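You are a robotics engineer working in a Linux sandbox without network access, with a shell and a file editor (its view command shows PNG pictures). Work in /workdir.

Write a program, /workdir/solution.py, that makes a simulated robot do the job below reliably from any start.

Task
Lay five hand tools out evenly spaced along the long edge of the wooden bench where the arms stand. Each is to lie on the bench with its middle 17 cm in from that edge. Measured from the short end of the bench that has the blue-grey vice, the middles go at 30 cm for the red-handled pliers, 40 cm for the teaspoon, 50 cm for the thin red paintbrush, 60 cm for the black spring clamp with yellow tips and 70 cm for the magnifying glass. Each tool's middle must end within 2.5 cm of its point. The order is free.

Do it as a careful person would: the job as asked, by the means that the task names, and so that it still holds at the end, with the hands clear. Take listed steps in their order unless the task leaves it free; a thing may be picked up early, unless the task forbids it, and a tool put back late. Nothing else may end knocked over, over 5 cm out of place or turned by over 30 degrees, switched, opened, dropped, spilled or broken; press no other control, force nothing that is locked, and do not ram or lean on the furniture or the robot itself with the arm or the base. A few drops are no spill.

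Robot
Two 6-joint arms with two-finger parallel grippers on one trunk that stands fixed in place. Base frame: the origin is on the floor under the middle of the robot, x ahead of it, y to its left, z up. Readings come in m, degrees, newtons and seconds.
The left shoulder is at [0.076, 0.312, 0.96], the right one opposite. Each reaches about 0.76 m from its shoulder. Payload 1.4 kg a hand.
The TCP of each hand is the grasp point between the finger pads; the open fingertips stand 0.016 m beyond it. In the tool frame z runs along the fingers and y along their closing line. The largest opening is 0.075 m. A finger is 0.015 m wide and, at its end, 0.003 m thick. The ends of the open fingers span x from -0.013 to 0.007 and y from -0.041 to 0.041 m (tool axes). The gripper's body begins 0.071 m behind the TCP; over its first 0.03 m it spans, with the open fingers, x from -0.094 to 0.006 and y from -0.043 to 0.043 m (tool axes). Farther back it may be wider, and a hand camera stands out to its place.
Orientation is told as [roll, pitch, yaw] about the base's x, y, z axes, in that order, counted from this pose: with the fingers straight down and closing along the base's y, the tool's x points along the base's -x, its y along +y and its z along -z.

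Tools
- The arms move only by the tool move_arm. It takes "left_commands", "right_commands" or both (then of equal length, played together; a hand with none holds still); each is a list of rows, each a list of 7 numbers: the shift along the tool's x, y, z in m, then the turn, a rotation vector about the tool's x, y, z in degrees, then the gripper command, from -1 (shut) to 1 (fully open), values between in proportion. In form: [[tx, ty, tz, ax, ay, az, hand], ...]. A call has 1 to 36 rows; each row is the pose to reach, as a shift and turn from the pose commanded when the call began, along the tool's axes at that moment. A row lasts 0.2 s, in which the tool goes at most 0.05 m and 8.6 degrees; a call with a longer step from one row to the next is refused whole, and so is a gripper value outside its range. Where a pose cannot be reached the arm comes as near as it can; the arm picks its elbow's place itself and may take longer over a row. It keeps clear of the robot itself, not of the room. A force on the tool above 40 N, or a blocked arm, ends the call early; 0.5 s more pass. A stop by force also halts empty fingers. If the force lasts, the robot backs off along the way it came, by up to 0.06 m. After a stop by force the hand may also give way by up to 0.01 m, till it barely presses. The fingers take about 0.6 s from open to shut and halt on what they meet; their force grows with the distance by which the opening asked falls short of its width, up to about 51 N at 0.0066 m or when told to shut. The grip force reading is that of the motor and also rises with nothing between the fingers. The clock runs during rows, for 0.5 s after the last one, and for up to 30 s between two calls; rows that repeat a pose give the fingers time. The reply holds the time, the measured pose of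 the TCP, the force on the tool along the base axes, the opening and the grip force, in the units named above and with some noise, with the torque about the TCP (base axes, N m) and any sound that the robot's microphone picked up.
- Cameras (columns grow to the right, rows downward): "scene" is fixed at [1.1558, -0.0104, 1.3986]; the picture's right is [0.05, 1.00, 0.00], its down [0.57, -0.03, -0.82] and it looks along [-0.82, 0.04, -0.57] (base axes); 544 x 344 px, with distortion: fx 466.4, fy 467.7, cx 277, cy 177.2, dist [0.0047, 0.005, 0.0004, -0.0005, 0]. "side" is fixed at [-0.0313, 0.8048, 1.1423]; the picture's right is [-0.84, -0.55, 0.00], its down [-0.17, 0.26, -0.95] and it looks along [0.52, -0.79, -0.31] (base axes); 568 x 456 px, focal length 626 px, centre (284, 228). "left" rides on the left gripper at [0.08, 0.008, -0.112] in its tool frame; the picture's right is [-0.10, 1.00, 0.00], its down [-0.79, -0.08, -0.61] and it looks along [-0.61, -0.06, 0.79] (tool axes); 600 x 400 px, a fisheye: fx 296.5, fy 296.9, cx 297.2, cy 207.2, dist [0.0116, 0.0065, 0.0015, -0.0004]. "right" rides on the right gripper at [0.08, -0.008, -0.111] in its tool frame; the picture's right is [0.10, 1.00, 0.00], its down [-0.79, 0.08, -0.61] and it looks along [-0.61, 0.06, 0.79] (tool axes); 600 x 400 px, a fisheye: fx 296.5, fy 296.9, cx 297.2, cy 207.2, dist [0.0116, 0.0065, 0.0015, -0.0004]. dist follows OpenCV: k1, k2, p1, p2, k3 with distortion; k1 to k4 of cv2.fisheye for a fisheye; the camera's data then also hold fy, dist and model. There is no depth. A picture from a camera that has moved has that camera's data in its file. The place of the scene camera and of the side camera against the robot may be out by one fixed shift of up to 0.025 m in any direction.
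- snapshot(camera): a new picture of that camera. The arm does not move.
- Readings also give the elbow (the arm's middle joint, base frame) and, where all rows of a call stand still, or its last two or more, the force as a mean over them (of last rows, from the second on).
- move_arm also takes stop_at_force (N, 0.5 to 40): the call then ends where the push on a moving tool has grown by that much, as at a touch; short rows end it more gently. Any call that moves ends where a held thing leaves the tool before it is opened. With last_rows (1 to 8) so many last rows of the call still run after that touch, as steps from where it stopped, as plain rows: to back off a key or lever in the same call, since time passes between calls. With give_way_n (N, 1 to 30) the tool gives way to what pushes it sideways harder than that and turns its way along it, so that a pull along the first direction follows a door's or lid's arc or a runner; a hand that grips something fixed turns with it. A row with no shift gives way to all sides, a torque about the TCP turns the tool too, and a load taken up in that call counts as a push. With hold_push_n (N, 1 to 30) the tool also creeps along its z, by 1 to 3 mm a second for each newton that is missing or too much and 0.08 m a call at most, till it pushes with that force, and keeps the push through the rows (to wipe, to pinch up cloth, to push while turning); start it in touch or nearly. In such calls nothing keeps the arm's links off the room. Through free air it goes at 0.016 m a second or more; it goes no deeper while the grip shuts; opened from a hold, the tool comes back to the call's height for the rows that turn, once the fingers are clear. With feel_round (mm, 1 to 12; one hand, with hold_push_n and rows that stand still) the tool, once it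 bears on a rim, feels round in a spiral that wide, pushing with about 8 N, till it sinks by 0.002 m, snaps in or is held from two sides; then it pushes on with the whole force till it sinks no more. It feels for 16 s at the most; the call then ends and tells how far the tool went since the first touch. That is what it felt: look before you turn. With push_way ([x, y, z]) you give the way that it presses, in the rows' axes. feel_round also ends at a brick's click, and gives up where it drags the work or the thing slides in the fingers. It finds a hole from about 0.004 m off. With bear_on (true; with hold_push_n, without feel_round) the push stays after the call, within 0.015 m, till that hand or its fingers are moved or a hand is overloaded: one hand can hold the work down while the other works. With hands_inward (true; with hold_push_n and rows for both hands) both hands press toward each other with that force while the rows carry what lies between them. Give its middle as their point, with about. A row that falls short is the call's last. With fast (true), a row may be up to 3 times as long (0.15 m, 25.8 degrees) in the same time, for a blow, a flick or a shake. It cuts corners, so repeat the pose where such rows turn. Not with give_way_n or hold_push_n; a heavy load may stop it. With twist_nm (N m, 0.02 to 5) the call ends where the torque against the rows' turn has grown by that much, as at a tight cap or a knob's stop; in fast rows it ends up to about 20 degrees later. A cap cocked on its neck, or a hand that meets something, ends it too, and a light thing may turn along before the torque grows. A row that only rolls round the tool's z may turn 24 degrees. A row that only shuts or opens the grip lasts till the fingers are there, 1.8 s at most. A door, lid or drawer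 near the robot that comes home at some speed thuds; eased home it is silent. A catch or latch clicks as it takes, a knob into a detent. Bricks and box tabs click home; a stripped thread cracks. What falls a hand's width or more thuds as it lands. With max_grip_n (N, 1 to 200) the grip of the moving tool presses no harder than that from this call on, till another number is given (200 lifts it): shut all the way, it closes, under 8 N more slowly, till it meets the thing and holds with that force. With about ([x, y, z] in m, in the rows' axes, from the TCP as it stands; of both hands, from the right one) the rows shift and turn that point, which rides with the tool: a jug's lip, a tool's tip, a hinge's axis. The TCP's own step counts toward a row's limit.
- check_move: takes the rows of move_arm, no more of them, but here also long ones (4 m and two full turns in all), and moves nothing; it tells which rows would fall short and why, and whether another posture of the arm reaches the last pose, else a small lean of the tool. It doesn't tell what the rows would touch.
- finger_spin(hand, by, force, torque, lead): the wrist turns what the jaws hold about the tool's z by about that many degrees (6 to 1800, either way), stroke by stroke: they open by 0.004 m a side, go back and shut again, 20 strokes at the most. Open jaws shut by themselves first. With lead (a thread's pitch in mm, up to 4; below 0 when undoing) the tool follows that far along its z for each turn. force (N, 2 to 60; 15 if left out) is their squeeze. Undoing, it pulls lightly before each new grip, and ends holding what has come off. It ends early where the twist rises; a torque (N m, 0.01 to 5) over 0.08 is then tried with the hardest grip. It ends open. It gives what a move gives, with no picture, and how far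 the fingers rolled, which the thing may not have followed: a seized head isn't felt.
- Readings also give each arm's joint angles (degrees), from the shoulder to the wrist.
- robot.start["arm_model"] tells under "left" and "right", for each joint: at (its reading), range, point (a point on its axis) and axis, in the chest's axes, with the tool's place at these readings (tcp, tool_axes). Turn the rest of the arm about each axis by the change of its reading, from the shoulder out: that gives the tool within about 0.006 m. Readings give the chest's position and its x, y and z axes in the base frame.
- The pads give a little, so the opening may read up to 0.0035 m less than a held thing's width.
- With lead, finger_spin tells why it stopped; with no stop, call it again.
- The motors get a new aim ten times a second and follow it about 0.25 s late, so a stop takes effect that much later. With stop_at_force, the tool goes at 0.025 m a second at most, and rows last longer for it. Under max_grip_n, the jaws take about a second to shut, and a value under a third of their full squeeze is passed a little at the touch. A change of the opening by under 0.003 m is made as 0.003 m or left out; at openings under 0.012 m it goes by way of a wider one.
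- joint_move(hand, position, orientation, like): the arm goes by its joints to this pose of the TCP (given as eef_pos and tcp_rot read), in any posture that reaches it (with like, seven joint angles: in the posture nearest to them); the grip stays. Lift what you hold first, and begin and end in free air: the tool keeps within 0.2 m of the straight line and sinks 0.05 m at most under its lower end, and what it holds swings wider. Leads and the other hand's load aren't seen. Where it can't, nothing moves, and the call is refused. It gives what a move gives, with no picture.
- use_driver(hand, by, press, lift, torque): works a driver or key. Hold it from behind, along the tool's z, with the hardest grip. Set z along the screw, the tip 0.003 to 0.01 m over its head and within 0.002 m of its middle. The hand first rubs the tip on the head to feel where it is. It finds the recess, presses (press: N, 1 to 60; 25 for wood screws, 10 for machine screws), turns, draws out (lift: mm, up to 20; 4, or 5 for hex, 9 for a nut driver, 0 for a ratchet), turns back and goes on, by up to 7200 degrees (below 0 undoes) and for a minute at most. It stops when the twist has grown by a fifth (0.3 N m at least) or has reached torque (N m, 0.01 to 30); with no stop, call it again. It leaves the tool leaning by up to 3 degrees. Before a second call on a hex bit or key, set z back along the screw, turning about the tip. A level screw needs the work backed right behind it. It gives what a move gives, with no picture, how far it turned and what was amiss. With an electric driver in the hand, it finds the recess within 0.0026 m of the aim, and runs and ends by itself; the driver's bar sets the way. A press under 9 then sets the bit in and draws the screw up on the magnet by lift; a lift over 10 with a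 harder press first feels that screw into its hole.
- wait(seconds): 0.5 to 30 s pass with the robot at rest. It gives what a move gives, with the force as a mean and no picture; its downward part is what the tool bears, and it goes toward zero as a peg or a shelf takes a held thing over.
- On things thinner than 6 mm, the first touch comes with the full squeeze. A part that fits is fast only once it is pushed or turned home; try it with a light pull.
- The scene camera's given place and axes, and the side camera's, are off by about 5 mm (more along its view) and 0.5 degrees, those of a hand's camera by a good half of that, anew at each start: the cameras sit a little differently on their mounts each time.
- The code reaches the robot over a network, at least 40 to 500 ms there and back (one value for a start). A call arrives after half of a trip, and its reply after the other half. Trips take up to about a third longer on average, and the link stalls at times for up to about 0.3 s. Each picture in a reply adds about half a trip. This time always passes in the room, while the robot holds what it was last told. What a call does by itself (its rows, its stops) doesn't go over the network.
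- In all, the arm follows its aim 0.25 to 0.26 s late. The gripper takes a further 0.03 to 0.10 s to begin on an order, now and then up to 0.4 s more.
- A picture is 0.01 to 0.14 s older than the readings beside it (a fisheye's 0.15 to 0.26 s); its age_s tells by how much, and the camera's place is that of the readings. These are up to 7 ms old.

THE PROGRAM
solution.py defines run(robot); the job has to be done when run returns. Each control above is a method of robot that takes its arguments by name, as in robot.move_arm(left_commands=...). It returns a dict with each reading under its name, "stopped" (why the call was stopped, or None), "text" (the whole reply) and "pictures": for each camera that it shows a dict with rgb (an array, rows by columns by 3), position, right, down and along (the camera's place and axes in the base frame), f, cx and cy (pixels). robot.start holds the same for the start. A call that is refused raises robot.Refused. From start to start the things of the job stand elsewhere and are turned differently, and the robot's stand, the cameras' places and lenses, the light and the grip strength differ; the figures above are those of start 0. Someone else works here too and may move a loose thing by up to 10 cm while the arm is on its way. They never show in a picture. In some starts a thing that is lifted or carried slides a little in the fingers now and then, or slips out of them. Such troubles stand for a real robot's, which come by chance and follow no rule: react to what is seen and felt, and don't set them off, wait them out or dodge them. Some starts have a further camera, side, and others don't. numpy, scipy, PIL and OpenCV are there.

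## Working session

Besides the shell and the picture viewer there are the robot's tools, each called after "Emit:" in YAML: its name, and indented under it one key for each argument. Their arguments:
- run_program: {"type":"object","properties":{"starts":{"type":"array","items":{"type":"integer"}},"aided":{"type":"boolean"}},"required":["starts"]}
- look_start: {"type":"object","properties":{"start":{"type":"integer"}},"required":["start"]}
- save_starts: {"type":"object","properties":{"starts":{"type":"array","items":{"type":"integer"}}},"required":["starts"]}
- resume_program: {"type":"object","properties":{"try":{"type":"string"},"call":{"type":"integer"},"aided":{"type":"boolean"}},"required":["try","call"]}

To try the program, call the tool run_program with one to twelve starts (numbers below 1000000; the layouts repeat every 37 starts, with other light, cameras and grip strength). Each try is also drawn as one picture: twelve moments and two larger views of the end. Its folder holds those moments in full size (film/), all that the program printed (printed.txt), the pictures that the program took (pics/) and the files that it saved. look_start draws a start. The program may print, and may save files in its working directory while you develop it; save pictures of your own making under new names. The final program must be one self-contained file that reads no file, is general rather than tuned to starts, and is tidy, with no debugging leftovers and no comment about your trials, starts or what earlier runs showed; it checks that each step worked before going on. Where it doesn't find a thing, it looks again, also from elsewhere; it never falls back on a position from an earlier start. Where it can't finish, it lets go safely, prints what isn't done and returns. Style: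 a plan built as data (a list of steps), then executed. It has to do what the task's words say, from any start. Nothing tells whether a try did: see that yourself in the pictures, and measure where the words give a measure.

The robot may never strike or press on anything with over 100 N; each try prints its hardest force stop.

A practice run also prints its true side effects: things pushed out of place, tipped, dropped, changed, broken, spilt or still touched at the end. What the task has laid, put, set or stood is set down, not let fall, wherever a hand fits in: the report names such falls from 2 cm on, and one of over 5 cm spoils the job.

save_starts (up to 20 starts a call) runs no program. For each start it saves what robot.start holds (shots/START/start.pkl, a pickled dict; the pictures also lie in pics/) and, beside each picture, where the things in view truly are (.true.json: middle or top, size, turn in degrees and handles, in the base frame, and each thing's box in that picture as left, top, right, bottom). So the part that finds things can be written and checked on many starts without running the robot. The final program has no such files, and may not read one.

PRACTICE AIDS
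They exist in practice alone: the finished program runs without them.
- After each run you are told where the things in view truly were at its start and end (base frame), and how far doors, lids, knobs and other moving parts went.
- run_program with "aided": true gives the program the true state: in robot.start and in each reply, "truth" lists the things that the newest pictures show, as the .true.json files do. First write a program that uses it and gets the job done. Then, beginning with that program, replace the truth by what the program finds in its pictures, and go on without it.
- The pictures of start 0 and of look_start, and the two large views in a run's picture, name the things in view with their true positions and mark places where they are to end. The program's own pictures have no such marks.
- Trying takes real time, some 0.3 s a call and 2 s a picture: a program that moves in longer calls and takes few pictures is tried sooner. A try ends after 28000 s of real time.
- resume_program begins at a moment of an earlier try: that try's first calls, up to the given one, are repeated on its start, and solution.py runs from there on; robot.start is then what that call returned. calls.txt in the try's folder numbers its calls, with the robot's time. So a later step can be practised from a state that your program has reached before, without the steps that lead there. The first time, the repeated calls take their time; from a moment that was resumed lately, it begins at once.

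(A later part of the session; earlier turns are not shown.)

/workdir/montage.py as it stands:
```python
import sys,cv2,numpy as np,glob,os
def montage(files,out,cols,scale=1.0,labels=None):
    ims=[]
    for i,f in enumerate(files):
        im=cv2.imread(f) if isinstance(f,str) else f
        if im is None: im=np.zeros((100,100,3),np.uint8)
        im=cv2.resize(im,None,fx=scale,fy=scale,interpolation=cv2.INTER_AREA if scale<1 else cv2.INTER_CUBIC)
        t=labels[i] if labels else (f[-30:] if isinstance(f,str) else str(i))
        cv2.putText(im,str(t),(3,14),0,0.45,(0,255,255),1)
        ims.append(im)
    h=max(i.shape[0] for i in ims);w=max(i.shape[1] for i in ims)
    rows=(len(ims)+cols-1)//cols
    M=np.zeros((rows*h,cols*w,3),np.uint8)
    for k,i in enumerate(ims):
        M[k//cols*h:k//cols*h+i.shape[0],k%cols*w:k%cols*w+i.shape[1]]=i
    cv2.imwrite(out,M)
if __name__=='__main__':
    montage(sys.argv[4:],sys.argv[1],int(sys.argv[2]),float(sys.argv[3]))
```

View /workdir/v/a.png

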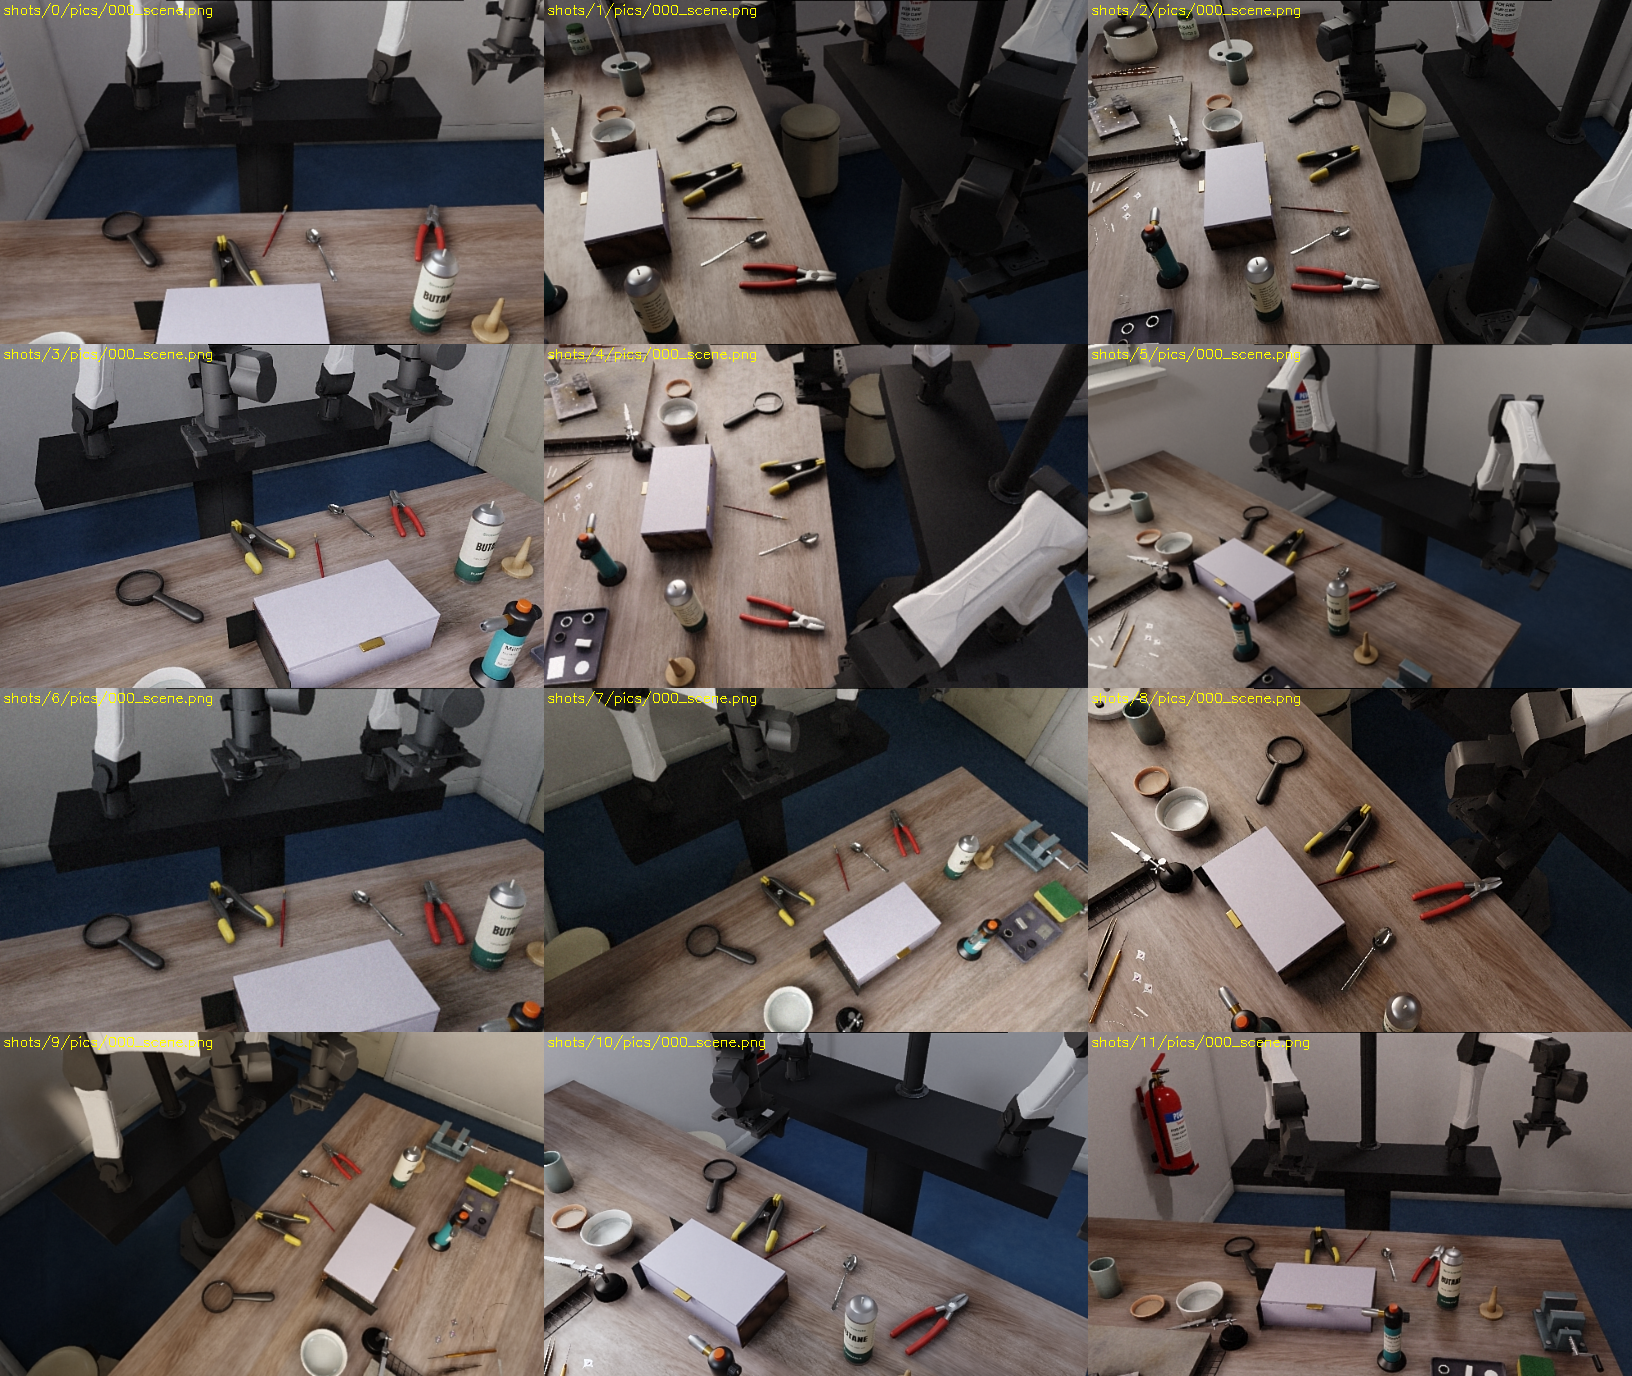

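```bash
cd /workdir; python3 montage.py v/a.png 3 1 shots/{1,3,5}/pics/000_left.png shots/{1,3,5}/pics/000_right.png shots/{1,3,5}/pics/000_side.png; python3 - <<'E'
import pickle
for s in range(20):
    st=pickle.load(open(f'/workdir/shots/{s}/start.pkl','rb'))
    for c in ['scene','side','left','right']:
        p=st['pictures'][c]
        print(s,c,p['rgb'].shape,p['position'],p['f'],p['cx'],p['cy'],p.get('dist'),p.get('model'), round(p['rgb'].mean()))
E
```

```text
0 scene (344, 544, 3) [ 1.1558 -0.0104  1.3986] 466.4 277.0 177.2 [ 0.0047  0.005   0.0004 -0.0005  0.    ] radial 88
0 side (456, 568, 3) [-0.0313  0.8048  1.1423] 626.4 284.0 228.0 None None 76
0 left (400, 600, 3) [0.1665 0.4873 1.104 ] 296.5 297.2 207.2 [ 0.0116  0.0065  0.0015 -0.0004] fisheye 53
0 right (400, 600, 3) [ 0.2407 -0.0984  1.0413] 296.5 297.2 207.2 [ 0.0116  0.0065  0.0015 -0.0004] fisheye 58
1 scene (344, 544, 3) [0.5588 0.7887 1.4515] 466.4 277.0 177.2 [ 0.0047  0.005   0.0004 -0.0005  0.    ] radial 63
1 side (456, 568, 3) [ 0.6911 -0.8182  1.0405] 625.1 284.0 228.0 None None 94
1 left (400, 600, 3) [0.1561 0.496  1.0903] 296.5 297.2 207.2 [ 0.0116  0.0065  0.0015 -0.0004] fisheye 55
1 right (400, 600, 3) [ 0.2402 -0.0998  1.0413] 296.5 297.2 207.2 [ 0.0116  0.0065  0.0015 -0.0004] fisheye 65
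2 scene (344, 544, 3) [0.5965 0.7465 1.5583] 466.4 277.0 177.2 [ 0.0047  0.005   0.0004 -0.0005  0.    ] radial 74
2 side (456, 568, 3) [ 0.4276 -0.9165  1.0923] 622.3 284.0 228.0 None None 89
2 left (400, 600, 3) [0.2385 0.5443 1.0626] 296.5 297.2 207.2 [ 0.0116  0.0065  0.0015 -0.0004] fisheye 55
2 right (400, 600, 3) [ 0.2924 -0.1355  1.0413] 296.5 297.2 207.2 [ 0.0116  0.0065  0.0015 -0.0004] fisheye 68
3 scene (344, 544, 3) [ 1.0587 -0.2635  1.3211] 429.4 277.0 177.2 [ 0.0047  0.005   0.0004 -0.0005  0.    ] radial 101
3 side (456, 568, 3) [ 0.2622 -0.8152  1.1332] 626.4 284.0 228.0 None None 98
3 left (400, 600, 3) [0.2698 0.2933 1.0687] 296.5 297.2 207.2 [ 0.0116  0.0065  0.0015 -0.0004] fisheye 92
3 right (400, 600, 3) [ 0.2432 -0.0928  1.0408] 296.5 297.2 207.2 [ 0.0116  0.0065  0.0015 -0.0004] fisheye 77
4 scene (344, 544, 3) [0.3974 0.5775 1.6603] 466.4 277.0 177.2 [ 0.0047  0.005   0.0004 -0.0005  0.    ] radial 96
4 side (456, 568, 3) [0.9596 0.6964 1.1905] 492.5 284.0 228.0 None None 111
4 left (400, 600, 3) [0.1893 0.4613 1.0735] 296.5 297.2 207.2 [ 0.0116  0.0065  0.0015 -0.0004] fisheye 61
4 right (400, 600, 3) [ 0.2217 -0.1483  1.1167] 296.5 297.2 207.2 [ 0.0116  0.0065  0.0015 -0.0004] fisheye 82
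5 scene (344, 544, 3) [1.1679 0.7414 1.6235] 466.4 277.0 177.2 [ 0.0047  0.005   0.0004 -0.0005  0.    ] radial 88
5 side (456, 568, 3) [ 0.0727 -0.8175  1.1716] 626.4 284.0 228.0 None None 83
5 left (400, 600, 3) [0.2505 0.53   1.0439] 296.5 297.2 207.2 [ 0.0116  0.0065  0.0015 -0.0004] fisheye 53
5 right (400, 600, 3) [ 0.2672 -0.1931  1.0418] 296.5 297.2 207.2 [ 0.0116  0.0065  0.0015 -0.0004] fisheye 73
6 scene (344, 544, 3) [ 1.0022 -0.2388  1.3363] 466.4 277.0 177.2 [ 0.0047  0.005   0.0004 -0.0005  0.    ] radial 84
6 side (456, 568, 3) [ 0.3244 -0.8657  1.0845] 625.2 284.0 228.0 None None 80
6 left (400, 600, 3) [0.2495 0.2228 1.0851] 296.5 297.2 207.2 [ 0.0116  0.0065  0.0015 -0.0004] fisheye 63
6 right (400, 600, 3) [ 0.1845 -0.0767  1.0864] 296.5 297.2 207.2 [ 0.0116  0.0065  0.0015 -0.0004] fisheye 54
7 scene (344, 544, 3) [ 0.8842 -0.3125  1.6317] 362.6 277.0 177.2 [ 0.0047  0.005   0.0004 -0.0005  0.    ] radial 81
7 side (456, 568, 3) [1.0813 0.5803 1.2418] 453.3 284.0 228.0 None None 98
7 left (400, 600, 3) [0.1548 0.4905 1.1287] 296.5 297.2 207.2 [ 0.0116  0.0065  0.0015 -0.0004] fisheye 70
7 right (400, 600, 3) [ 0.1768 -0.1021  1.1123] 296.5 297.2 207.2 [ 0.0116  0.0065  0.0015 -0.0004] fisheye 59
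8 scene (344, 544, 3) [0.7518 0.2535 1.5903] 466.4 277.0 177.2 [ 0.0047  0.005   0.0004 -0.0005  0.    ] radial 84
8 side (456, 568, 3) [0.538  0.6734 1.1918] 626.4 284.0 228.0 None None 72
8 left (400, 600, 3) [0.2368 0.1055 1.0415] 296.5 297.2 207.2 [ 0.0116  0.0065  0.0015 -0.0004] fisheye 60
8 right (400, 600, 3) [ 0.2133 -0.1673  1.1261] 296.5 297.2 207.2 [ 0.0116  0.0065  0.0015 -0.0004] fisheye 67
9 scene (344, 544, 3) [ 0.7507 -0.4687  1.5843] 315.4 277.0 177.2 [ 0.0047  0.005   0.0004 -0.0005  0.    ] radial 81
9 side (456, 568, 3) [ 1.2111 -0.2327  1.1445] 503.7 284.0 228.0 None None 92
9 left (400, 600, 3) [0.2722 0.1799 1.0726] 296.5 297.2 207.2 [ 0.0116  0.0065  0.0015 -0.0004] fisheye 54
9 right (400, 600, 3) [ 0.1863 -0.0773  1.1179] 296.5 297.2 207.2 [ 0.0116  0.0065  0.0015 -0.0004] fisheye 52
10 scene (344, 544, 3) [0.9906 0.441  1.5255] 466.4 277.0 177.2 [ 0.0047  0.005   0.0004 -0.0005  0.    ] radial 99
10 side (456, 568, 3) [0.5266 0.9525 1.2042] 626.4 284.0 228.0 None None 94
10 left (400, 600, 3) [0.2214 0.5595 1.0434] 296.5 297.2 207.2 [ 0.0116  0.0065  0.0015 -0.0004] fisheye 63
10 right (400, 600, 3) [ 0.2897 -0.1475  1.0403] 296.5 297.2 207.2 [ 0.0116  0.0065  0.0015 -0.0004] fisheye 73
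11 scene (344, 544, 3) [1.4904 0.135  1.5382] 466.4 277.0 177.2 [ 0.0047  0.005   0.0004 -0.0005  0.    ] radial 84
11 side (456, 568, 3) [0.7633 0.8309 1.2382] 565.6 284.0 228.0 None None 75
11 left (400, 600, 3) [0.169  0.4849 1.1238] 296.5 297.2 207.2 [ 0.0116  0.0065  0.0015 -0.0004] fisheye 62
11 right (400, 600, 3) [ 0.2802 -0.1692  1.0411] 296.5 297.2 207.2 [ 0.0116  0.0065  0.0015 -0.0004] fisheye 69
12 scene (344, 544, 3) [ 1.383  -0.3377  1.6386] 466.4 277.0 177.2 [ 0.0047  0.005   0.0004 -0.0005  0.    ] radial 87
12 side (456, 568, 3) [0.9192 0.7089 1.2545] 516.0 284.0 228.0 None None 87
12 left (400, 600, 3) [0.1756 0.4779 1.1052] 296.5 297.2 207.2 [ 0.0116  0.0065  0.0015 -0.0004] fisheye 47
12 right (400, 600, 3) [ 0.1812 -0.0862  1.1274] 296.5 297.2 207.2 [ 0.0116  0.0065  0.0015 -0.0004] fisheye 56
13 scene (344, 544, 3) [0.7722 0.614  1.6399] 466.4 277.0 177.2 [ 0.0047  0.005   0.0004 -0.0005  0.    ] radial 77
13 side (456, 568, 3) [ 1.5281 -0.3865  1.4341] 626.4 284.0 228.0 None None 93
13 left (400, 600, 3) [0.2153 0.5698 1.037 ] 296.5 297.2 207.2 [ 0.0116  0.0065  0.0015 -0.0004] fisheye 54
13 right (400, 600, 3) [ 0.2497 -0.0617  1.0405] 296.5 297.2 207.2 [ 0.0116  0.0065  0.0015 -0.0004] fisheye 54
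14 scene (344, 544, 3) [ 0.9844 -0.1612  1.4968] 439.7 277.0 177.2 [ 0.0047  0.005   0.0004 -0.0005  0.    ] radial 87
14 side (456, 568, 3) [ 0.1237 -0.864   1.0938] 599.7 284.0 228.0 None None 126
14 left (400, 600, 3) [0.2372 0.1069 1.0815] 296.5 297.2 207.2 [ 0.0116  0.0065  0.0015 -0.0004] fisheye 64
14 right (400, 600, 3) [ 0.2302 -0.1326  1.0723] 296.5 297.2 207.2 [ 0.0116  0.0065  0.0015 -0.0004] fisheye 55
15 scene (344, 544, 3) [1.1231 0.1174 1.3235] 466.4 277.0 177.2 [ 0.0047  0.005   0.0004 -0.0005  0.    ] radial 84
15 side (456, 568, 3) [ 1.0625 -0.5686  1.2279] 559.8 284.0 228.0 None None 89
15 left (400, 600, 3) [0.274  0.1858 1.0684] 296.5 297.2 207.2 [ 0.0116  0.0065  0.0015 -0.0004] fisheye 63
15 right (400, 600, 3) [ 0.2226 -0.1463  1.1084] 296.5 297.2 207.2 [ 0.0116  0.0065  0.0015 -0.0004] fisheye 60
16 scene (344, 544, 3) [0.4952 0.6135 1.6307] 410.7 277.0 177.2 [ 0.0047  0.005   0.0004 -0.0005  0.    ] radial 67
16 side (456, 568, 3) [0.5453 0.9495 1.1138] 626.4 284.0 228.0 None None 81
16 left (400, 600, 3) [0.1453 0.5129 1.0747] 296.5 297.2 207.2 [ 0.0116  0.0065  0.0015 -0.0004] fisheye 51
16 right (400, 600, 3) [ 0.1821 -0.0795  1.0957] 296.5 297.2 207.2 [ 0.0116  0.0065  0.0015 -0.0004] fisheye 57
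17 scene (344, 544, 3) [0.5399 0.7419 1.5732] 466.4 277.0 177.2 [ 0.0047  0.005   0.0004 -0.0005  0.    ] radial 62
17 side (456, 568, 3) [ 0.3122 -0.8748  1.1043] 626.4 284.0 228.0 None None 103
17 left (400, 600, 3) [0.2374 0.5433 1.0429] 296.5 297.2 207.2 [ 0.0116  0.0065  0.0015 -0.0004] fisheye 48
17 right (400, 600, 3) [ 0.2208 -0.1538  1.0835] 296.5 297.2 207.2 [ 0.0116  0.0065  0.0015 -0.0004] fisheye 69
18 scene (344, 544, 3) [1.1732 0.0568 1.4567] 466.4 277.0 177.2 [ 0.0047  0.005   0.0004 -0.0005  0.    ] radial 96
18 side (456, 568, 3) [ 0.0675 -0.8913  1.0989] 626.4 284.0 228.0 None None 90
18 left (400, 600, 3) [0.2548 0.5183 1.064 ] 296.5 297.2 207.2 [ 0.0116  0.0065  0.0015 -0.0004] fisheye 65
18 right (400, 600, 3) [ 0.2797 -0.222   1.0418] 296.5 297.2 207.2 [ 0.0116  0.0065  0.0015 -0.0004] fisheye 64
19 scene (344, 544, 3) [ 1.0886 -0.3824  1.3632] 413.9 277.0 177.2 [ 0.0047  0.005   0.0004 -0.0005  0.    ] radial 92
19 side (456, 568, 3) [1.009  0.6819 1.1818] 481.3 284.0 228.0 None None 67
19 left (400, 600, 3) [0.1656 0.4873 1.128 ] 296.5 297.2 207.2 [ 0.0116  0.0065  0.0015 -0.0004] fisheye 53
19 right (400, 600, 3) [ 0.2856 -0.157   1.0407] 296.5 297.2 207.2 [ 0.0116  0.0065  0.0015 -0.0004] fisheye 55
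```

View /workdir/v/a.png

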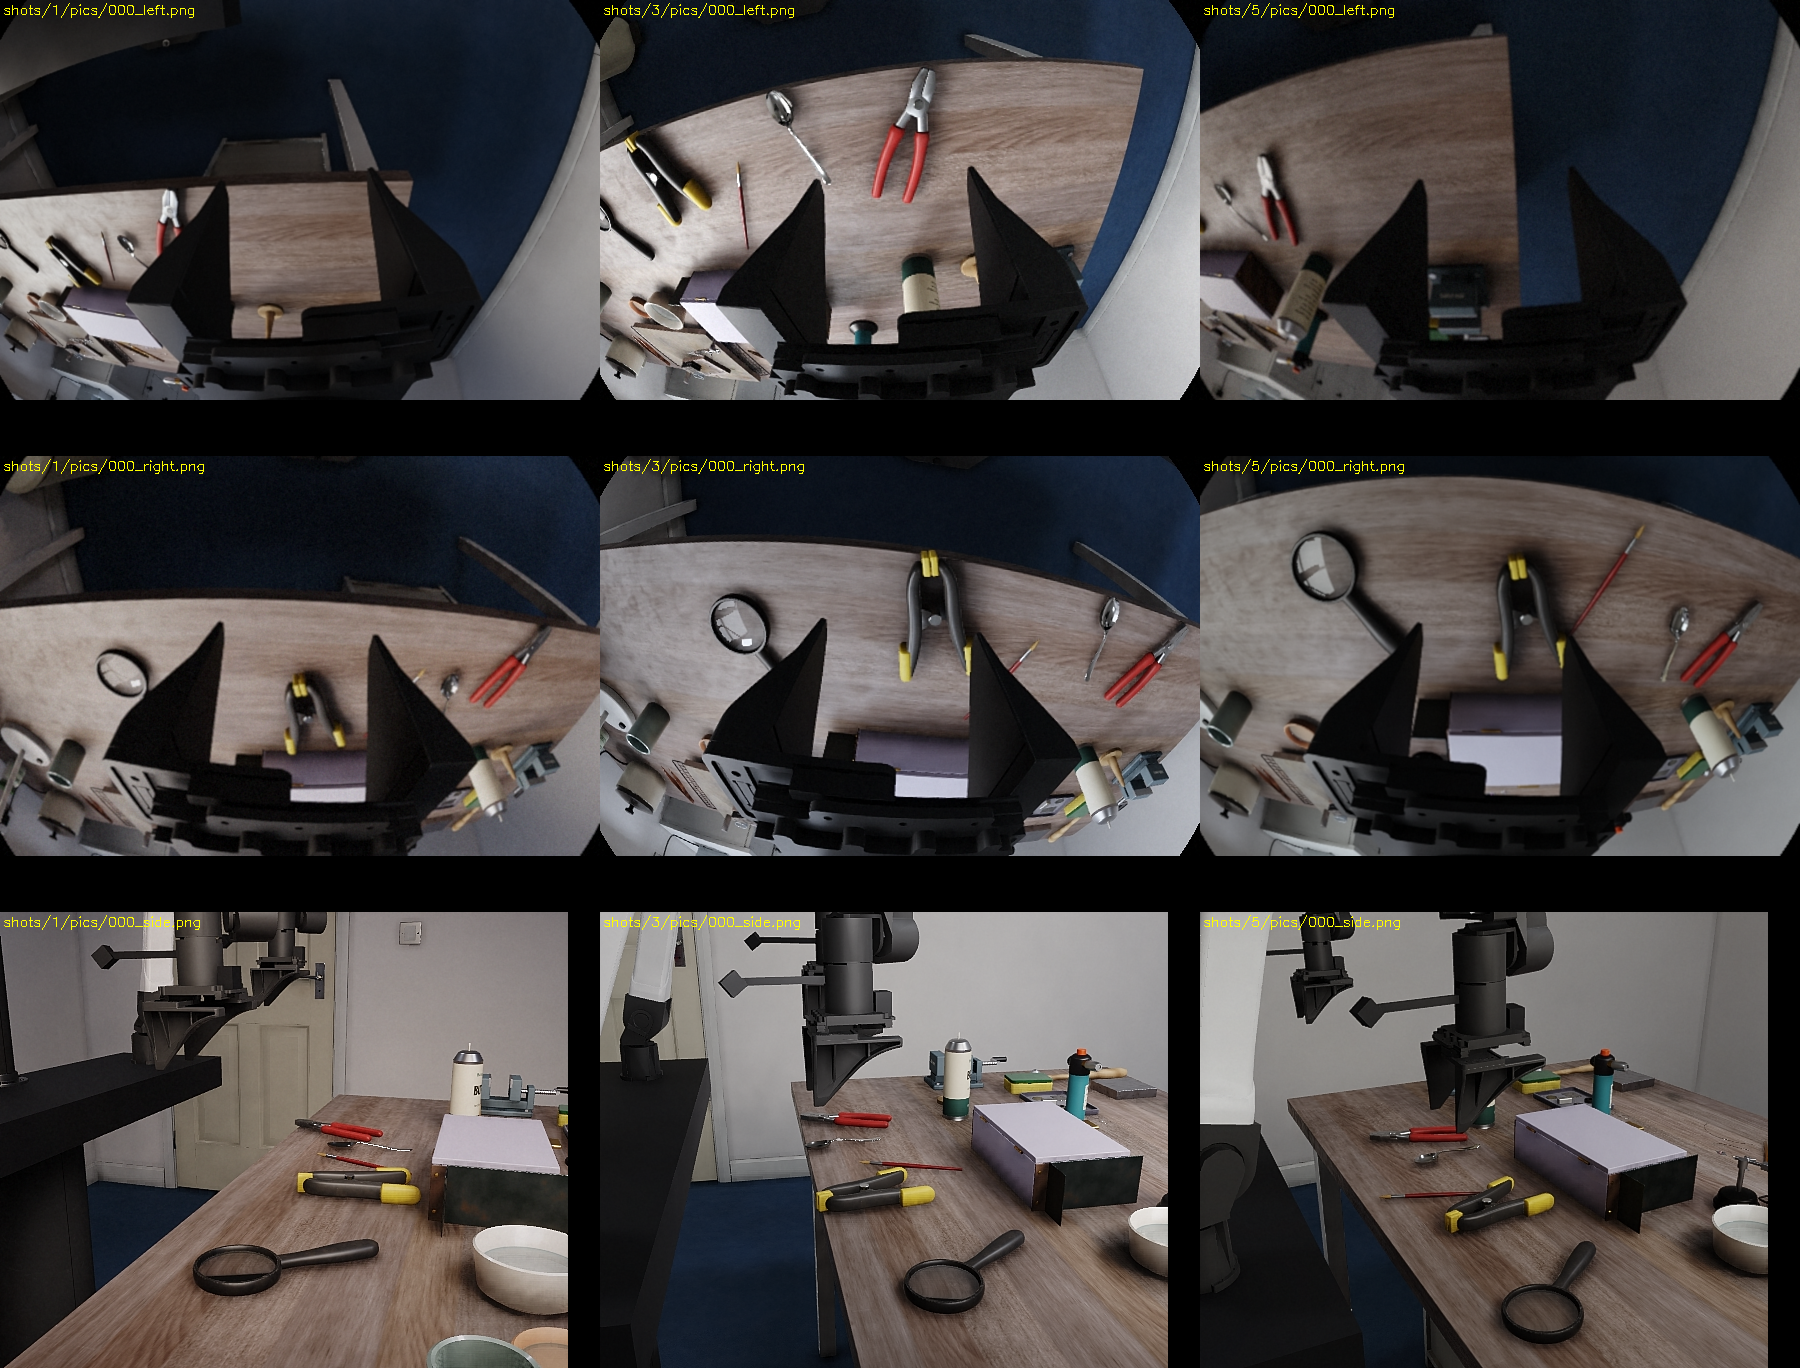

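```bash
cd /workdir; cat > geo.py <<'E'
import numpy as np, cv2, json, pickle, glob
from scipy.spatial.transform import Rotation as Rot
from scipy.optimize import least_squares
def cam_R(p):
    R=np.array([p['right'],p['down'],p['along']],float).T
    u,_,vt=np.linalg.svd(R); return u@vt
def project(p,P,R=None,C=None):
    R=cam_R(p) if R is None else R; C=np.array(p['position']) if C is None else C
    Q=(np.asarray(P,float)-C)@R
    fx=p['f'];fy=p.get('fy',fx)
    if p.get('model')=='fisheye':
        r=np.hypot(Q[...,0],Q[...,1])+1e-12; th=np.arctan2(r,Q[...,2]);k=p['dist'];t2=th*th
        td=th*(1+t2*(k[0]+t2*(k[1]+t2*(k[2]+t2*k[3]))))
        x=Q[...,0]/r*td;y=Q[...,1]/r*td
    else:
        x=Q[...,0]/Q[...,2];y=Q[...,1]/Q[...,2]
        if p.get('dist') is not None:
            k1,k2,p1,p2,k3=p['dist'];r2=x*x+y*y;g=1+r2*(k1+r2*(k2+r2*k3))
            x,y=x*g+2*p1*x*y+p2*(r2+2*x*x),y*g+p1*(r2+2*y*y)+2*p2*x*y
    return np.stack([fx*x+p['cx'],fy*y+p['cy']],-1)
def corners(t):
    s=np.array(t['size'])/2
    c=np.array([[a,b,d] for a in(-1,1) for b in(-1,1) for d in(-1,1)])*s
    return Rot.from_euler('z',t['yaw'],degrees=True).apply(c)+t['centre']
def boxes(p,things,R=None,C=None):
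    out=[]
    for t in things:
        uv=project(p,corners(t),R,C); out.append([*uv.min(0),*uv.max(0)])
    return np.array(out)
def true_pose(p,things,prior=0.02):
    th=[t for t in things if 'box' in t and 'size' in t and 'centre' in t and t.get('tilt',0)<3]
    if len(th)<2: return None
    B=np.array([t['box'] for t in th],float);R0=cam_R(p);C0=np.array(p['position'])
    def f(x):
        return np.r_[(boxes(p,th,Rot.from_rotvec(x[:3]).as_matrix()@R0,C0+x[3:])-B).ravel(),x[3:]/prior]
    r=least_squares(f,np.zeros(6),loss='soft_l1',x_scale=0.01)
    return Rot.from_rotvec(r.x[:3]).as_matrix()@R0,C0+r.x[3:],r.x,np.sqrt(np.mean(r.fun**2)),len(th)
E
python3 - <<'E'
from geo import *
np.set_printoptions(precision=1,suppress=True,linewidth=150)
for s in range(20):
    st=pickle.load(open(f'/workdir/shots/{s}/start.pkl','rb'))
    for c in ['scene','left','right']:
        p=st['pictures'][c]; T=json.load(open(f'/workdir/shots/{s}/pics/000_{c}.true.json'))['things']
        r=true_pose(p,T)
        if r: print(s,c,'rot',np.degrees(r[2][:3]),'mm',r[2][3:]*1000,'rms %.2f'%r[3],r[4])
E
```

```text
0 scene rot [-0.3 11.2  0. ] mm [ 150.4   -8.5 -140.3] rms 10.36 7
0 left rot [ 7.5 -3.7  5.2] mm [-150.4    9.3  103.8] rms 5.24 6
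0 right rot [-1.3 -2.6  2.7] mm [-28.   -8.7  -0.5] rms 15.93 7
1 scene rot [-1.   2.3 -0.9] mm [ 43.6   7.7 -11.5] rms 4.45 7
1 left rot [13.1  3.1 12.5] mm [-184.3  -74.9  311. ] rms 6.81 7
1 right rot [  2.  -10.7  -1.4] mm [-58.3  -5.  -42.6] rms 17.48 7
2 scene rot [-0.3  1.1 -0.7] mm [37.8  9.5 -3.6] rms 4.23 7
2 left rot [ 7.  -5.   1.4] mm [-96.2  22.   55.7] rms 8.99 7
2 right rot [-0.3 -3.8 -2.1] mm [-20.4  -1.9  -8.5] rms 13.77 7
3 scene rot [-1.6 -0.1  1.9] mm [29.2 16.1 11.4] rms 9.75 9
3 left rot [ 4.   4.7 -1.1] mm [16.7  2.3 42.2] rms 10.90 9
3 right rot [-1.3  0.6  1.6] mm [  1.6 -10.6  10. ] rms 17.06 9
4 scene rot [ 0.4  3.2 -0.7] mm [65.1 18.7  4.8] rms 5.12 7
4 left rot [2.2 6.5 1.3] mm [-2.3  1.6 69. ] rms 7.71 7
4 right rot [-0.1 -2.3  2.8] mm [-30.5 -20.3   7.4] rms 9.24 7
5 scene rot [ 2.4 -0.5 -1.1] mm [50.4  0.1 81.6] rms 5.97 11
5 left rot [-0.2 -2.   1.3] mm [ -6.7 -12.5  -0.4] rms 10.19 9
5 right rot [ 0.9 -6.2 -1.8] mm [-31.2  13.2  -2. ] rms 12.79 10
6 scene rot [0.5 4.6 2.6] mm [ 82.8  10.3 -41.7] rms 14.47 9
6 left rot [3.9 2.7 0.4] mm [  2.8 -12.4  33.3] rms 7.94 8
6 right rot [ 0.7 -3.7  1.9] mm [-15.5  -9.1   2.4] rms 13.13 8
7 scene rot [-3.1  3.3  1.8] mm [83.5 57.  -0.1] rms 3.94 5
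7 left rot [ 4.3 -8.7  1.5] mm [-63.1   2.9  34.4] rms 2.75 5
7 right rot [ 0.6 -2.4  1.3] mm [-28.9 -14.7  15.2] rms 9.60 5
8 scene rot [ 3.4 -3.9  0.8] mm [-51.1 -23.2  42.4] rms 8.75 8
8 left rot [ 0.8 -3.3 -2.7] mm [-14.8  19.9  -2.9] rms 25.54 7
8 right rot [-1.1 -1.1  2.3] mm [-22.5   4.3  18.6] rms 9.18 8
9 scene rot [-1.4  2.6  0.5] mm [30.1  4.2  4.9] rms 3.78 7
9 left rot [1.8 1.4 4. ] mm [ -9.6 -17.3  53.7] rms 12.86 6
9 right rot [ 1.3 -3.8  4.3] mm [-40.8 -30.3   3.1] rms 11.56 5
10 scene rot [ 1.7 -0.8 -0.6] mm [ 29.3 -24.9  40.9] rms 10.23 9
10 left rot [ 1.5  1.1 -0.7] mm [-34.8  -4.3  49.9] rms 12.81 9
10 right rot [-2.5  0.1  1.7] mm [-15.5  -4.9   5.1] rms 16.92 8
11 scene rot [-0.3 -0.4  0.2] mm [16.4  7.8  7.9] rms 5.34 8
11 left rot [ 6.5 -3.6  3.6] mm [-66.2  -6.5  90.3] rms 4.20 8
11 right rot [-5.  -3.   2.4] mm [-19.7 -11.1  -8.3] rms 16.28 7
12 scene rot [-1.4  2.   1.8] mm [61.7 30.4  1.8] rms 4.71 5
12 left rot [ 5.6 -5.7  6. ] mm [-111.8  -14.8   61.8] rms 5.37 5
12 right rot [ 0.5 -2.4  2. ] mm [-35.8 -10.8  11.2] rms 14.85 4
13 scene rot [ 1.3  2.7 -1. ] mm [56.6 -9.1 17.8] rms 16.21 7
13 left rot [ 4.7 -0.2  1.8] mm [-61.9  17.1  59.5] rms 8.63 7
13 right rot [ 1.3 -9.  -1.2] mm [-58.6  -9.  -36.3] rms 18.32 7
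14 scene rot [-0.2 -3.   2.9] mm [-17.2  12.4  41.9] rms 10.58 8
14 left rot [ 4.5  0.1 -0.8] mm [-14.6 -10.   35. ] rms 12.83 7
14 right rot [-1.1 -3.3 -3.7] mm [-23.7  17.7   3.2] rms 14.83 8
15 scene rot [ 2.4  1.4 -1.8] mm [ 57.6 -31.1   7.2] rms 7.53 6
15 left rot [ 3.7  1.7 -2. ] mm [-15.    5.6  35.4] rms 13.61 7
15 right rot [-1.6 -3.5  1.7] mm [-22.5   6.8   2.7] rms 15.17 7
16 scene rot [-0.8  0.3 -0.2] mm [15.8 33.7  3. ] rms 5.21 5
16 left rot [-0.9  0.4  0.3] mm [-17.9   8.2  24.6] rms 4.57 4
16 right rot [-3.1 -0.9  1.9] mm [-11.4 -12.9  13.3] rms 6.98 4
17 scene rot [-1.1  0.  -0.8] mm [ 8.5 33.9 -4.8] rms 5.51 5
17 left rot [ 4.3 -5.   2.2] mm [-64.6  18.5  36.4] rms 7.95 5
17 right rot [-1.8 -2.4  1.7] mm [-29.6 -13.3  -1. ] rms 14.29 4
18 scene rot [ 1.2 -1.5 -1.1] mm [ 19.1 -23.8  30.9] rms 8.27 9
18 left rot [ 3.3 -0.1  0.6] mm [-8.2 16.2 42.6] rms 11.35 8
18 right rot [ 1.4 -6.5  0.6] mm [-27.5  -1.1  -3.1] rms 12.74 8
19 scene rot [-1.2  0.9  0.3] mm [35.  -3.3  8.2] rms 10.16 7
19 left rot [3.8 1.1 1.2] mm [-55.4  12.5 124.8] rms 10.66 7
19 right rot [ 0.1 -7.2  1.4] mm [-39.4 -10.5  -6.9] rms 18.43 7
```

```bash
cd /workdir; python3 - <<'E'
from geo import *
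np.set_printoptions(precision=1,suppress=True,linewidth=150)
for s in [3,8]:
    st=pickle.load(open(f'/workdir/shots/{s}/start.pkl','rb'))
    for c in ['scene','right']:
        p=st['pictures'][c]; T=json.load(open(f'/workdir/shots/{s}/pics/000_{c}.true.json'))['things']
        im=cv2.resize(p['rgb'][...,::-1],None,fx=2,fy=2,interpolation=cv2.INTER_CUBIC).copy()
        for t in T:
            if 'box' in t and 'size' in t:
                b=boxes(p,[t])[0]
                print(s,c,t['name'],t['box'],b, b-t['box'])
                cv2.rectangle(im,(t['box'][0]*2,t['box'][1]*2),(t['box'][2]*2,t['box'][3]*2),(255,0,255),1)
                u=project(p,np.array(t['centre']))*2
                cv2.drawMarker(im,(int(u[0]),int(u[1])),(0,255,0),0,10)
                for h in t.get('handles',[]):
                    u=project(p,np.array(h))*2
                    cv2.drawMarker(im,(int(u[0]),int(u[1])),(255,255,0),0,10)
        cv2.imwrite(f'v/{s}{c}.png',im)
from montage import montage
montage(['v/8scene.png','v/3right.png'],'v/a.png',1)
E
```

```text
3 scene pliers [389, 146, 426, 193] [381.9 152.  421.5 201.1] [-7.1  6.  -4.5  8.1]
3 scene teaspoon [328, 160, 374, 193] [319.8 164.6 374.2 203.1] [-8.2  4.6  0.2 10.1]
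3 scene flux brush [315, 189, 324, 234] [309.4 195.4 322.8 251.3] [-5.6  6.4 -1.2 17.3]
3 scene spring clamp [230, 177, 262, 231] [213.8 184.6 273.4 239.2] [-16.2   7.6  11.4   8.2]
3 scene magnifying glass [115, 225, 204, 280] [103.6 225.9 216.3 304.6] [-11.4   0.9  12.3  24.6]
3 scene butane can [454, 157, 504, 240] [440.9 155.5 508.2 250.7] [-13.1  -1.5   4.2  10.7]
3 scene ring cone [500, 192, 533, 235] [486.4 188.  544.9 244.2] [-13.6  -4.   11.9   9.2]
3 scene steel heat shield [226, 265, 291, 355] [223.7 273.8 287.8 388.9] [-2.3  8.8 -3.2 33.9]
3 scene lilac case [252, 258, 441, 355] [249.3 225.6 433.7 365.2] [ -2.7 -32.4  -7.3  10.2]
3 right pliers [515, 160, 587, 253] [502.1 153.1 588.  247.2] [-12.9  -6.9   1.   -5.8]
3 right teaspoon [482, 137, 521, 226] [472.5 129.4 516.5 225.1] [-9.5 -7.6 -4.5 -0.9]
3 right flux brush [364, 182, 440, 264] [359.1 174.7 435.5 262.5] [-4.9 -7.3 -4.5 -1.5]
3 right spring clamp [300, 95, 342, 226] [273.   92.7 334.  227.4] [-27.   -2.3  -8.    1.4]
3 right magnifying glass [108, 133, 180, 215] [ 89.7 129.1 228.3 263.8] [-18.3  -3.9  48.3  48.8]
3 right butane can [461, 280, 531, 385] [462.3 278.4 530.1 372.6] [  1.3  -1.6  -0.9 -12.4]
3 right ring cone [494, 289, 531, 338] [492.5 282.4 539.9 330.4] [-1.5 -6.6  8.9 -7.6]
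3 right steel heat shield [222, 275, 258, 305] [219.  276.3 255.3 353.5] [-3.   1.3 -2.7 48.5]
3 right lilac case [252, 271, 370, 320] [251.4 271.8 417.5 351.2] [-0.6  0.8 47.5 31.2]
8 scene pliers [332, 189, 413, 233] [326.4 196.5 418.8 245. ] [-5.6  7.5  5.8 12. ]
8 scene teaspoon [253, 239, 304, 304] [251.6 245.3 310.5 318.9] [-1.4  6.3  6.5 14.9]
8 scene flux brush [230, 172, 309, 198] [232.3 182.2 311.  210.5] [ 2.3 10.2  2.  12.5]
8 scene spring clamp [216, 116, 280, 166] [220.3 119.8 282.5 187.4] [ 4.3  3.8  2.5 21.4]
8 scene magnifying glass [167, 48, 216, 117] [156.6  55.8 223.8 135.3] [-10.4   7.8   7.8  18.3]
8 scene butane can [294, 304, 334, 354] [291.5 301.9 347.4 369.2] [-2.5 -2.1 13.4 15.2]
8 scene lilac case [118, 185, 260, 297] [120.3 151.9 262.8 307.1] [  2.3 -33.1   2.8  10.1]
8 scene steel heat shield [105, 126, 169, 199] [ 99.6 140.2 181.  211.6] [-5.4 14.2 12.  12.6]
8 right pliers [413, 119, 484, 212] [411.8 112.2 497.3 211.3] [-1.2 -6.8 13.3 -0.7]
8 right flux brush [308, 178, 362, 244] [315.5 173.7 369.9 247.4] [ 7.5 -4.3  7.9  3.4]
8 right spring clamp [264, 150, 292, 238] [254.3 149.7 302.6 241.7] [-9.7 -0.3 10.6  3.7]
8 right magnifying glass [106, 133, 184, 222] [ 99.9 135.7 210.1 244.3] [-6.1  2.7 26.1 22.3]
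8 right butane can [431, 259, 473, 340] [432.4 256.1 492.8 339.5] [ 1.4 -2.9 19.8 -0.5]
8 right ring cone [454, 267, 478, 292] [463.4 261.9 506.7 305.2] [ 9.4 -5.1 28.7 13.2]
8 right lilac case [231, 242, 363, 284] [240.3 246.7 384.6 321.8] [ 9.3  4.7 21.6 37.8]
8 right steel heat shield [215, 247, 238, 304] [213.9 251.1 246.7 322.2] [-1.1  4.1  8.7 18.2]
```

View /workdir/v/a.png

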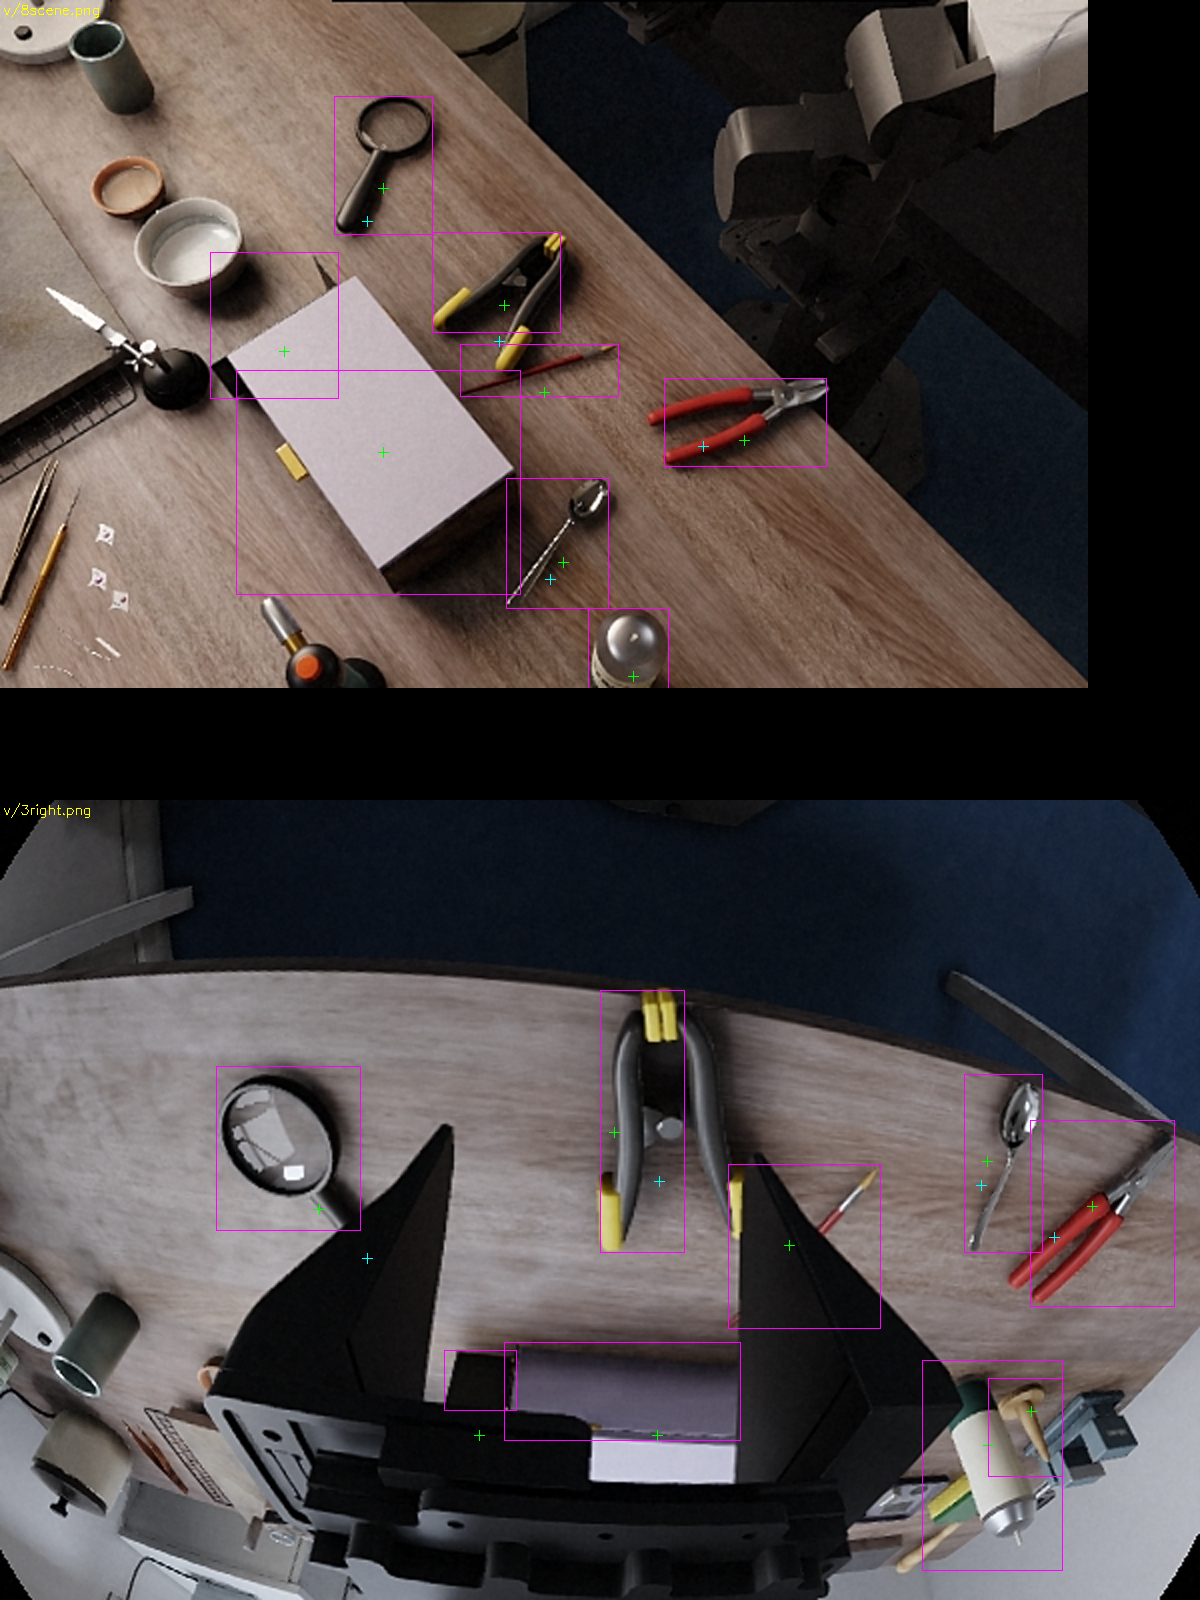

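```bash
cd /workdir; cat > lib0.py <<'E'
import numpy as np, pickle, time
from scipy.spatial.transform import Rotation as Rot
R0=np.diag([-1.,1,-1])
def rpy(r,p,y): return Rot.from_euler('xyz',[r,p,y],degrees=True).as_matrix()@R0
LOG=[]
class Arm:
    def __init__(s,robot,side):
        s.robot=robot;s.side=side;s.r=robot.start
        s.p=np.array(s.r[side+'_eef_pos']);s.R=rpy(*s.r[side+'_tcp_rot']);s.g=1
    def go(s,p,R,g=None,step=0.04,hold=1,tag='',**kw):
        g=s.g if g is None else g
        d=s.R.T@(np.array(p)-s.p); w=Rot.from_matrix(s.R.T@R).as_rotvec(degrees=True)
        n=int(max(1,np.ceil(np.linalg.norm(d)/step),np.ceil(np.linalg.norm(w)/8)))
        rows=[[*(d*k/n),*(w*k/n),g] for k in list(range(1,n+1))+[n]*hold]
        rows=[[float(v) for v in r] for r in rows]
        r=s.robot.move_arm(**{s.side+'_commands':rows},**kw)
        s.p=np.array(p,float);s.R=R;s.g=g;s.r=r
        LOG.append(dict(tag=tag,side=s.side,cmd=(s.p.copy(),R.copy(),g),r=r))
        k=s.side
        print(tag,k,'t',r['t'],'cmd',np.round(s.p,4),'err',np.round((np.array(r[k+'_eef_pos'])-s.p)*1000,1),'rot',r[k+'_tcp_rot'],'F',r[k+'_force'],'w',r[k+'_gripper_width'],r[k+'_grasp_force'],r['stopped'],list(r['pictures']))
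        return r
def save(): pickle.dump(LOG,open('log.pkl','wb'))
E
cat lib0.py > solution.py; cat >> solution.py <<'E'
def run(robot):
    LOG.append(dict(tag='start',r=robot.start))
    T={t['name']:t for t in robot.start['truth']}
    xe=T['bare bench strip']['top'][0]-0.125; ye=T['bare bench strip']['top'][1]+0.79
    L=Arm(robot,'left');R=Arm(robot,'right')
    t0=time.time()
    r=L.go([xe+0.05,ye-0.1,1.0],rpy(0,0,0),tag='s')
    print(r['text']);print(r.keys(), time.time()-t0)
    r=R.go([xe+0.05,ye-0.95,1.0],rpy(0,0,0),tag='s')
    L.go([xe+0.05,ye-0.3,1.0],rpy(0,0,0),tag='s')
    L.go([xe+0.05,ye-0.5,1.0],rpy(0,0,0),tag='s')
    L.go([xe+0.10,ye-0.38,0.9],rpy(0,-15,0),tag='s')
    L.go([xe+0.10,ye-0.38,0.82],rpy(0,-15,0),g=0,tag='s')
    for z in [0.79,0.78,0.775,0.77,0.765,0.76,0.755,0.75]:
        L.go([xe+0.10,ye-0.38,z],rpy(0,-15,0),tag='touch',hold=2)
    L.go([xe+0.10,ye-0.38,0.82],rpy(0,-15,0),g=0,tag='s')
    L.go([xe+0.0,ye-0.1,1.0],rpy(0,0,0),g=1,tag='s')
    R.go([xe+0.05,ye-0.75,1.0],rpy(0,0,0),tag='s')
    R.go([xe+0.05,ye-0.55,1.0],rpy(0,0,0),tag='s')
    R.go([xe+0.12,ye-0.75,0.9],rpy(0,0,0),tag='s')
    R.go([xe+0.12,ye-1.0,0.82],rpy(0,0,0),g=-1,tag='s')
    R.go([xe+0.12,ye-1.0,0.74],rpy(0,0,0),tag='touch',stop_at_force=4,step=0.005)
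    R.go(R.p,R.R,tag='still')
    R.go(R.p+[0,0,0.05],R.R,tag='up')
    t0=time.time();r=robot.snapshot(camera='scene');print(r.keys(),r['text'],time.time()-t0)
    r=robot.wait(seconds=0.5);print(r.keys(),r['text'])
    r=robot.check_move(right_commands=[[-0.4,0,0,0,0,0,1]]);print(r.keys(),r['text'])
    r=robot.joint_move(hand='right',position=[0.35,-0.3,0.95],orientation=[0,0,0]);print(r.keys(),r['text'])
    print([a for a in dir(robot) if not a.startswith('_')])
    save()
E
```

```text
(no output)
```

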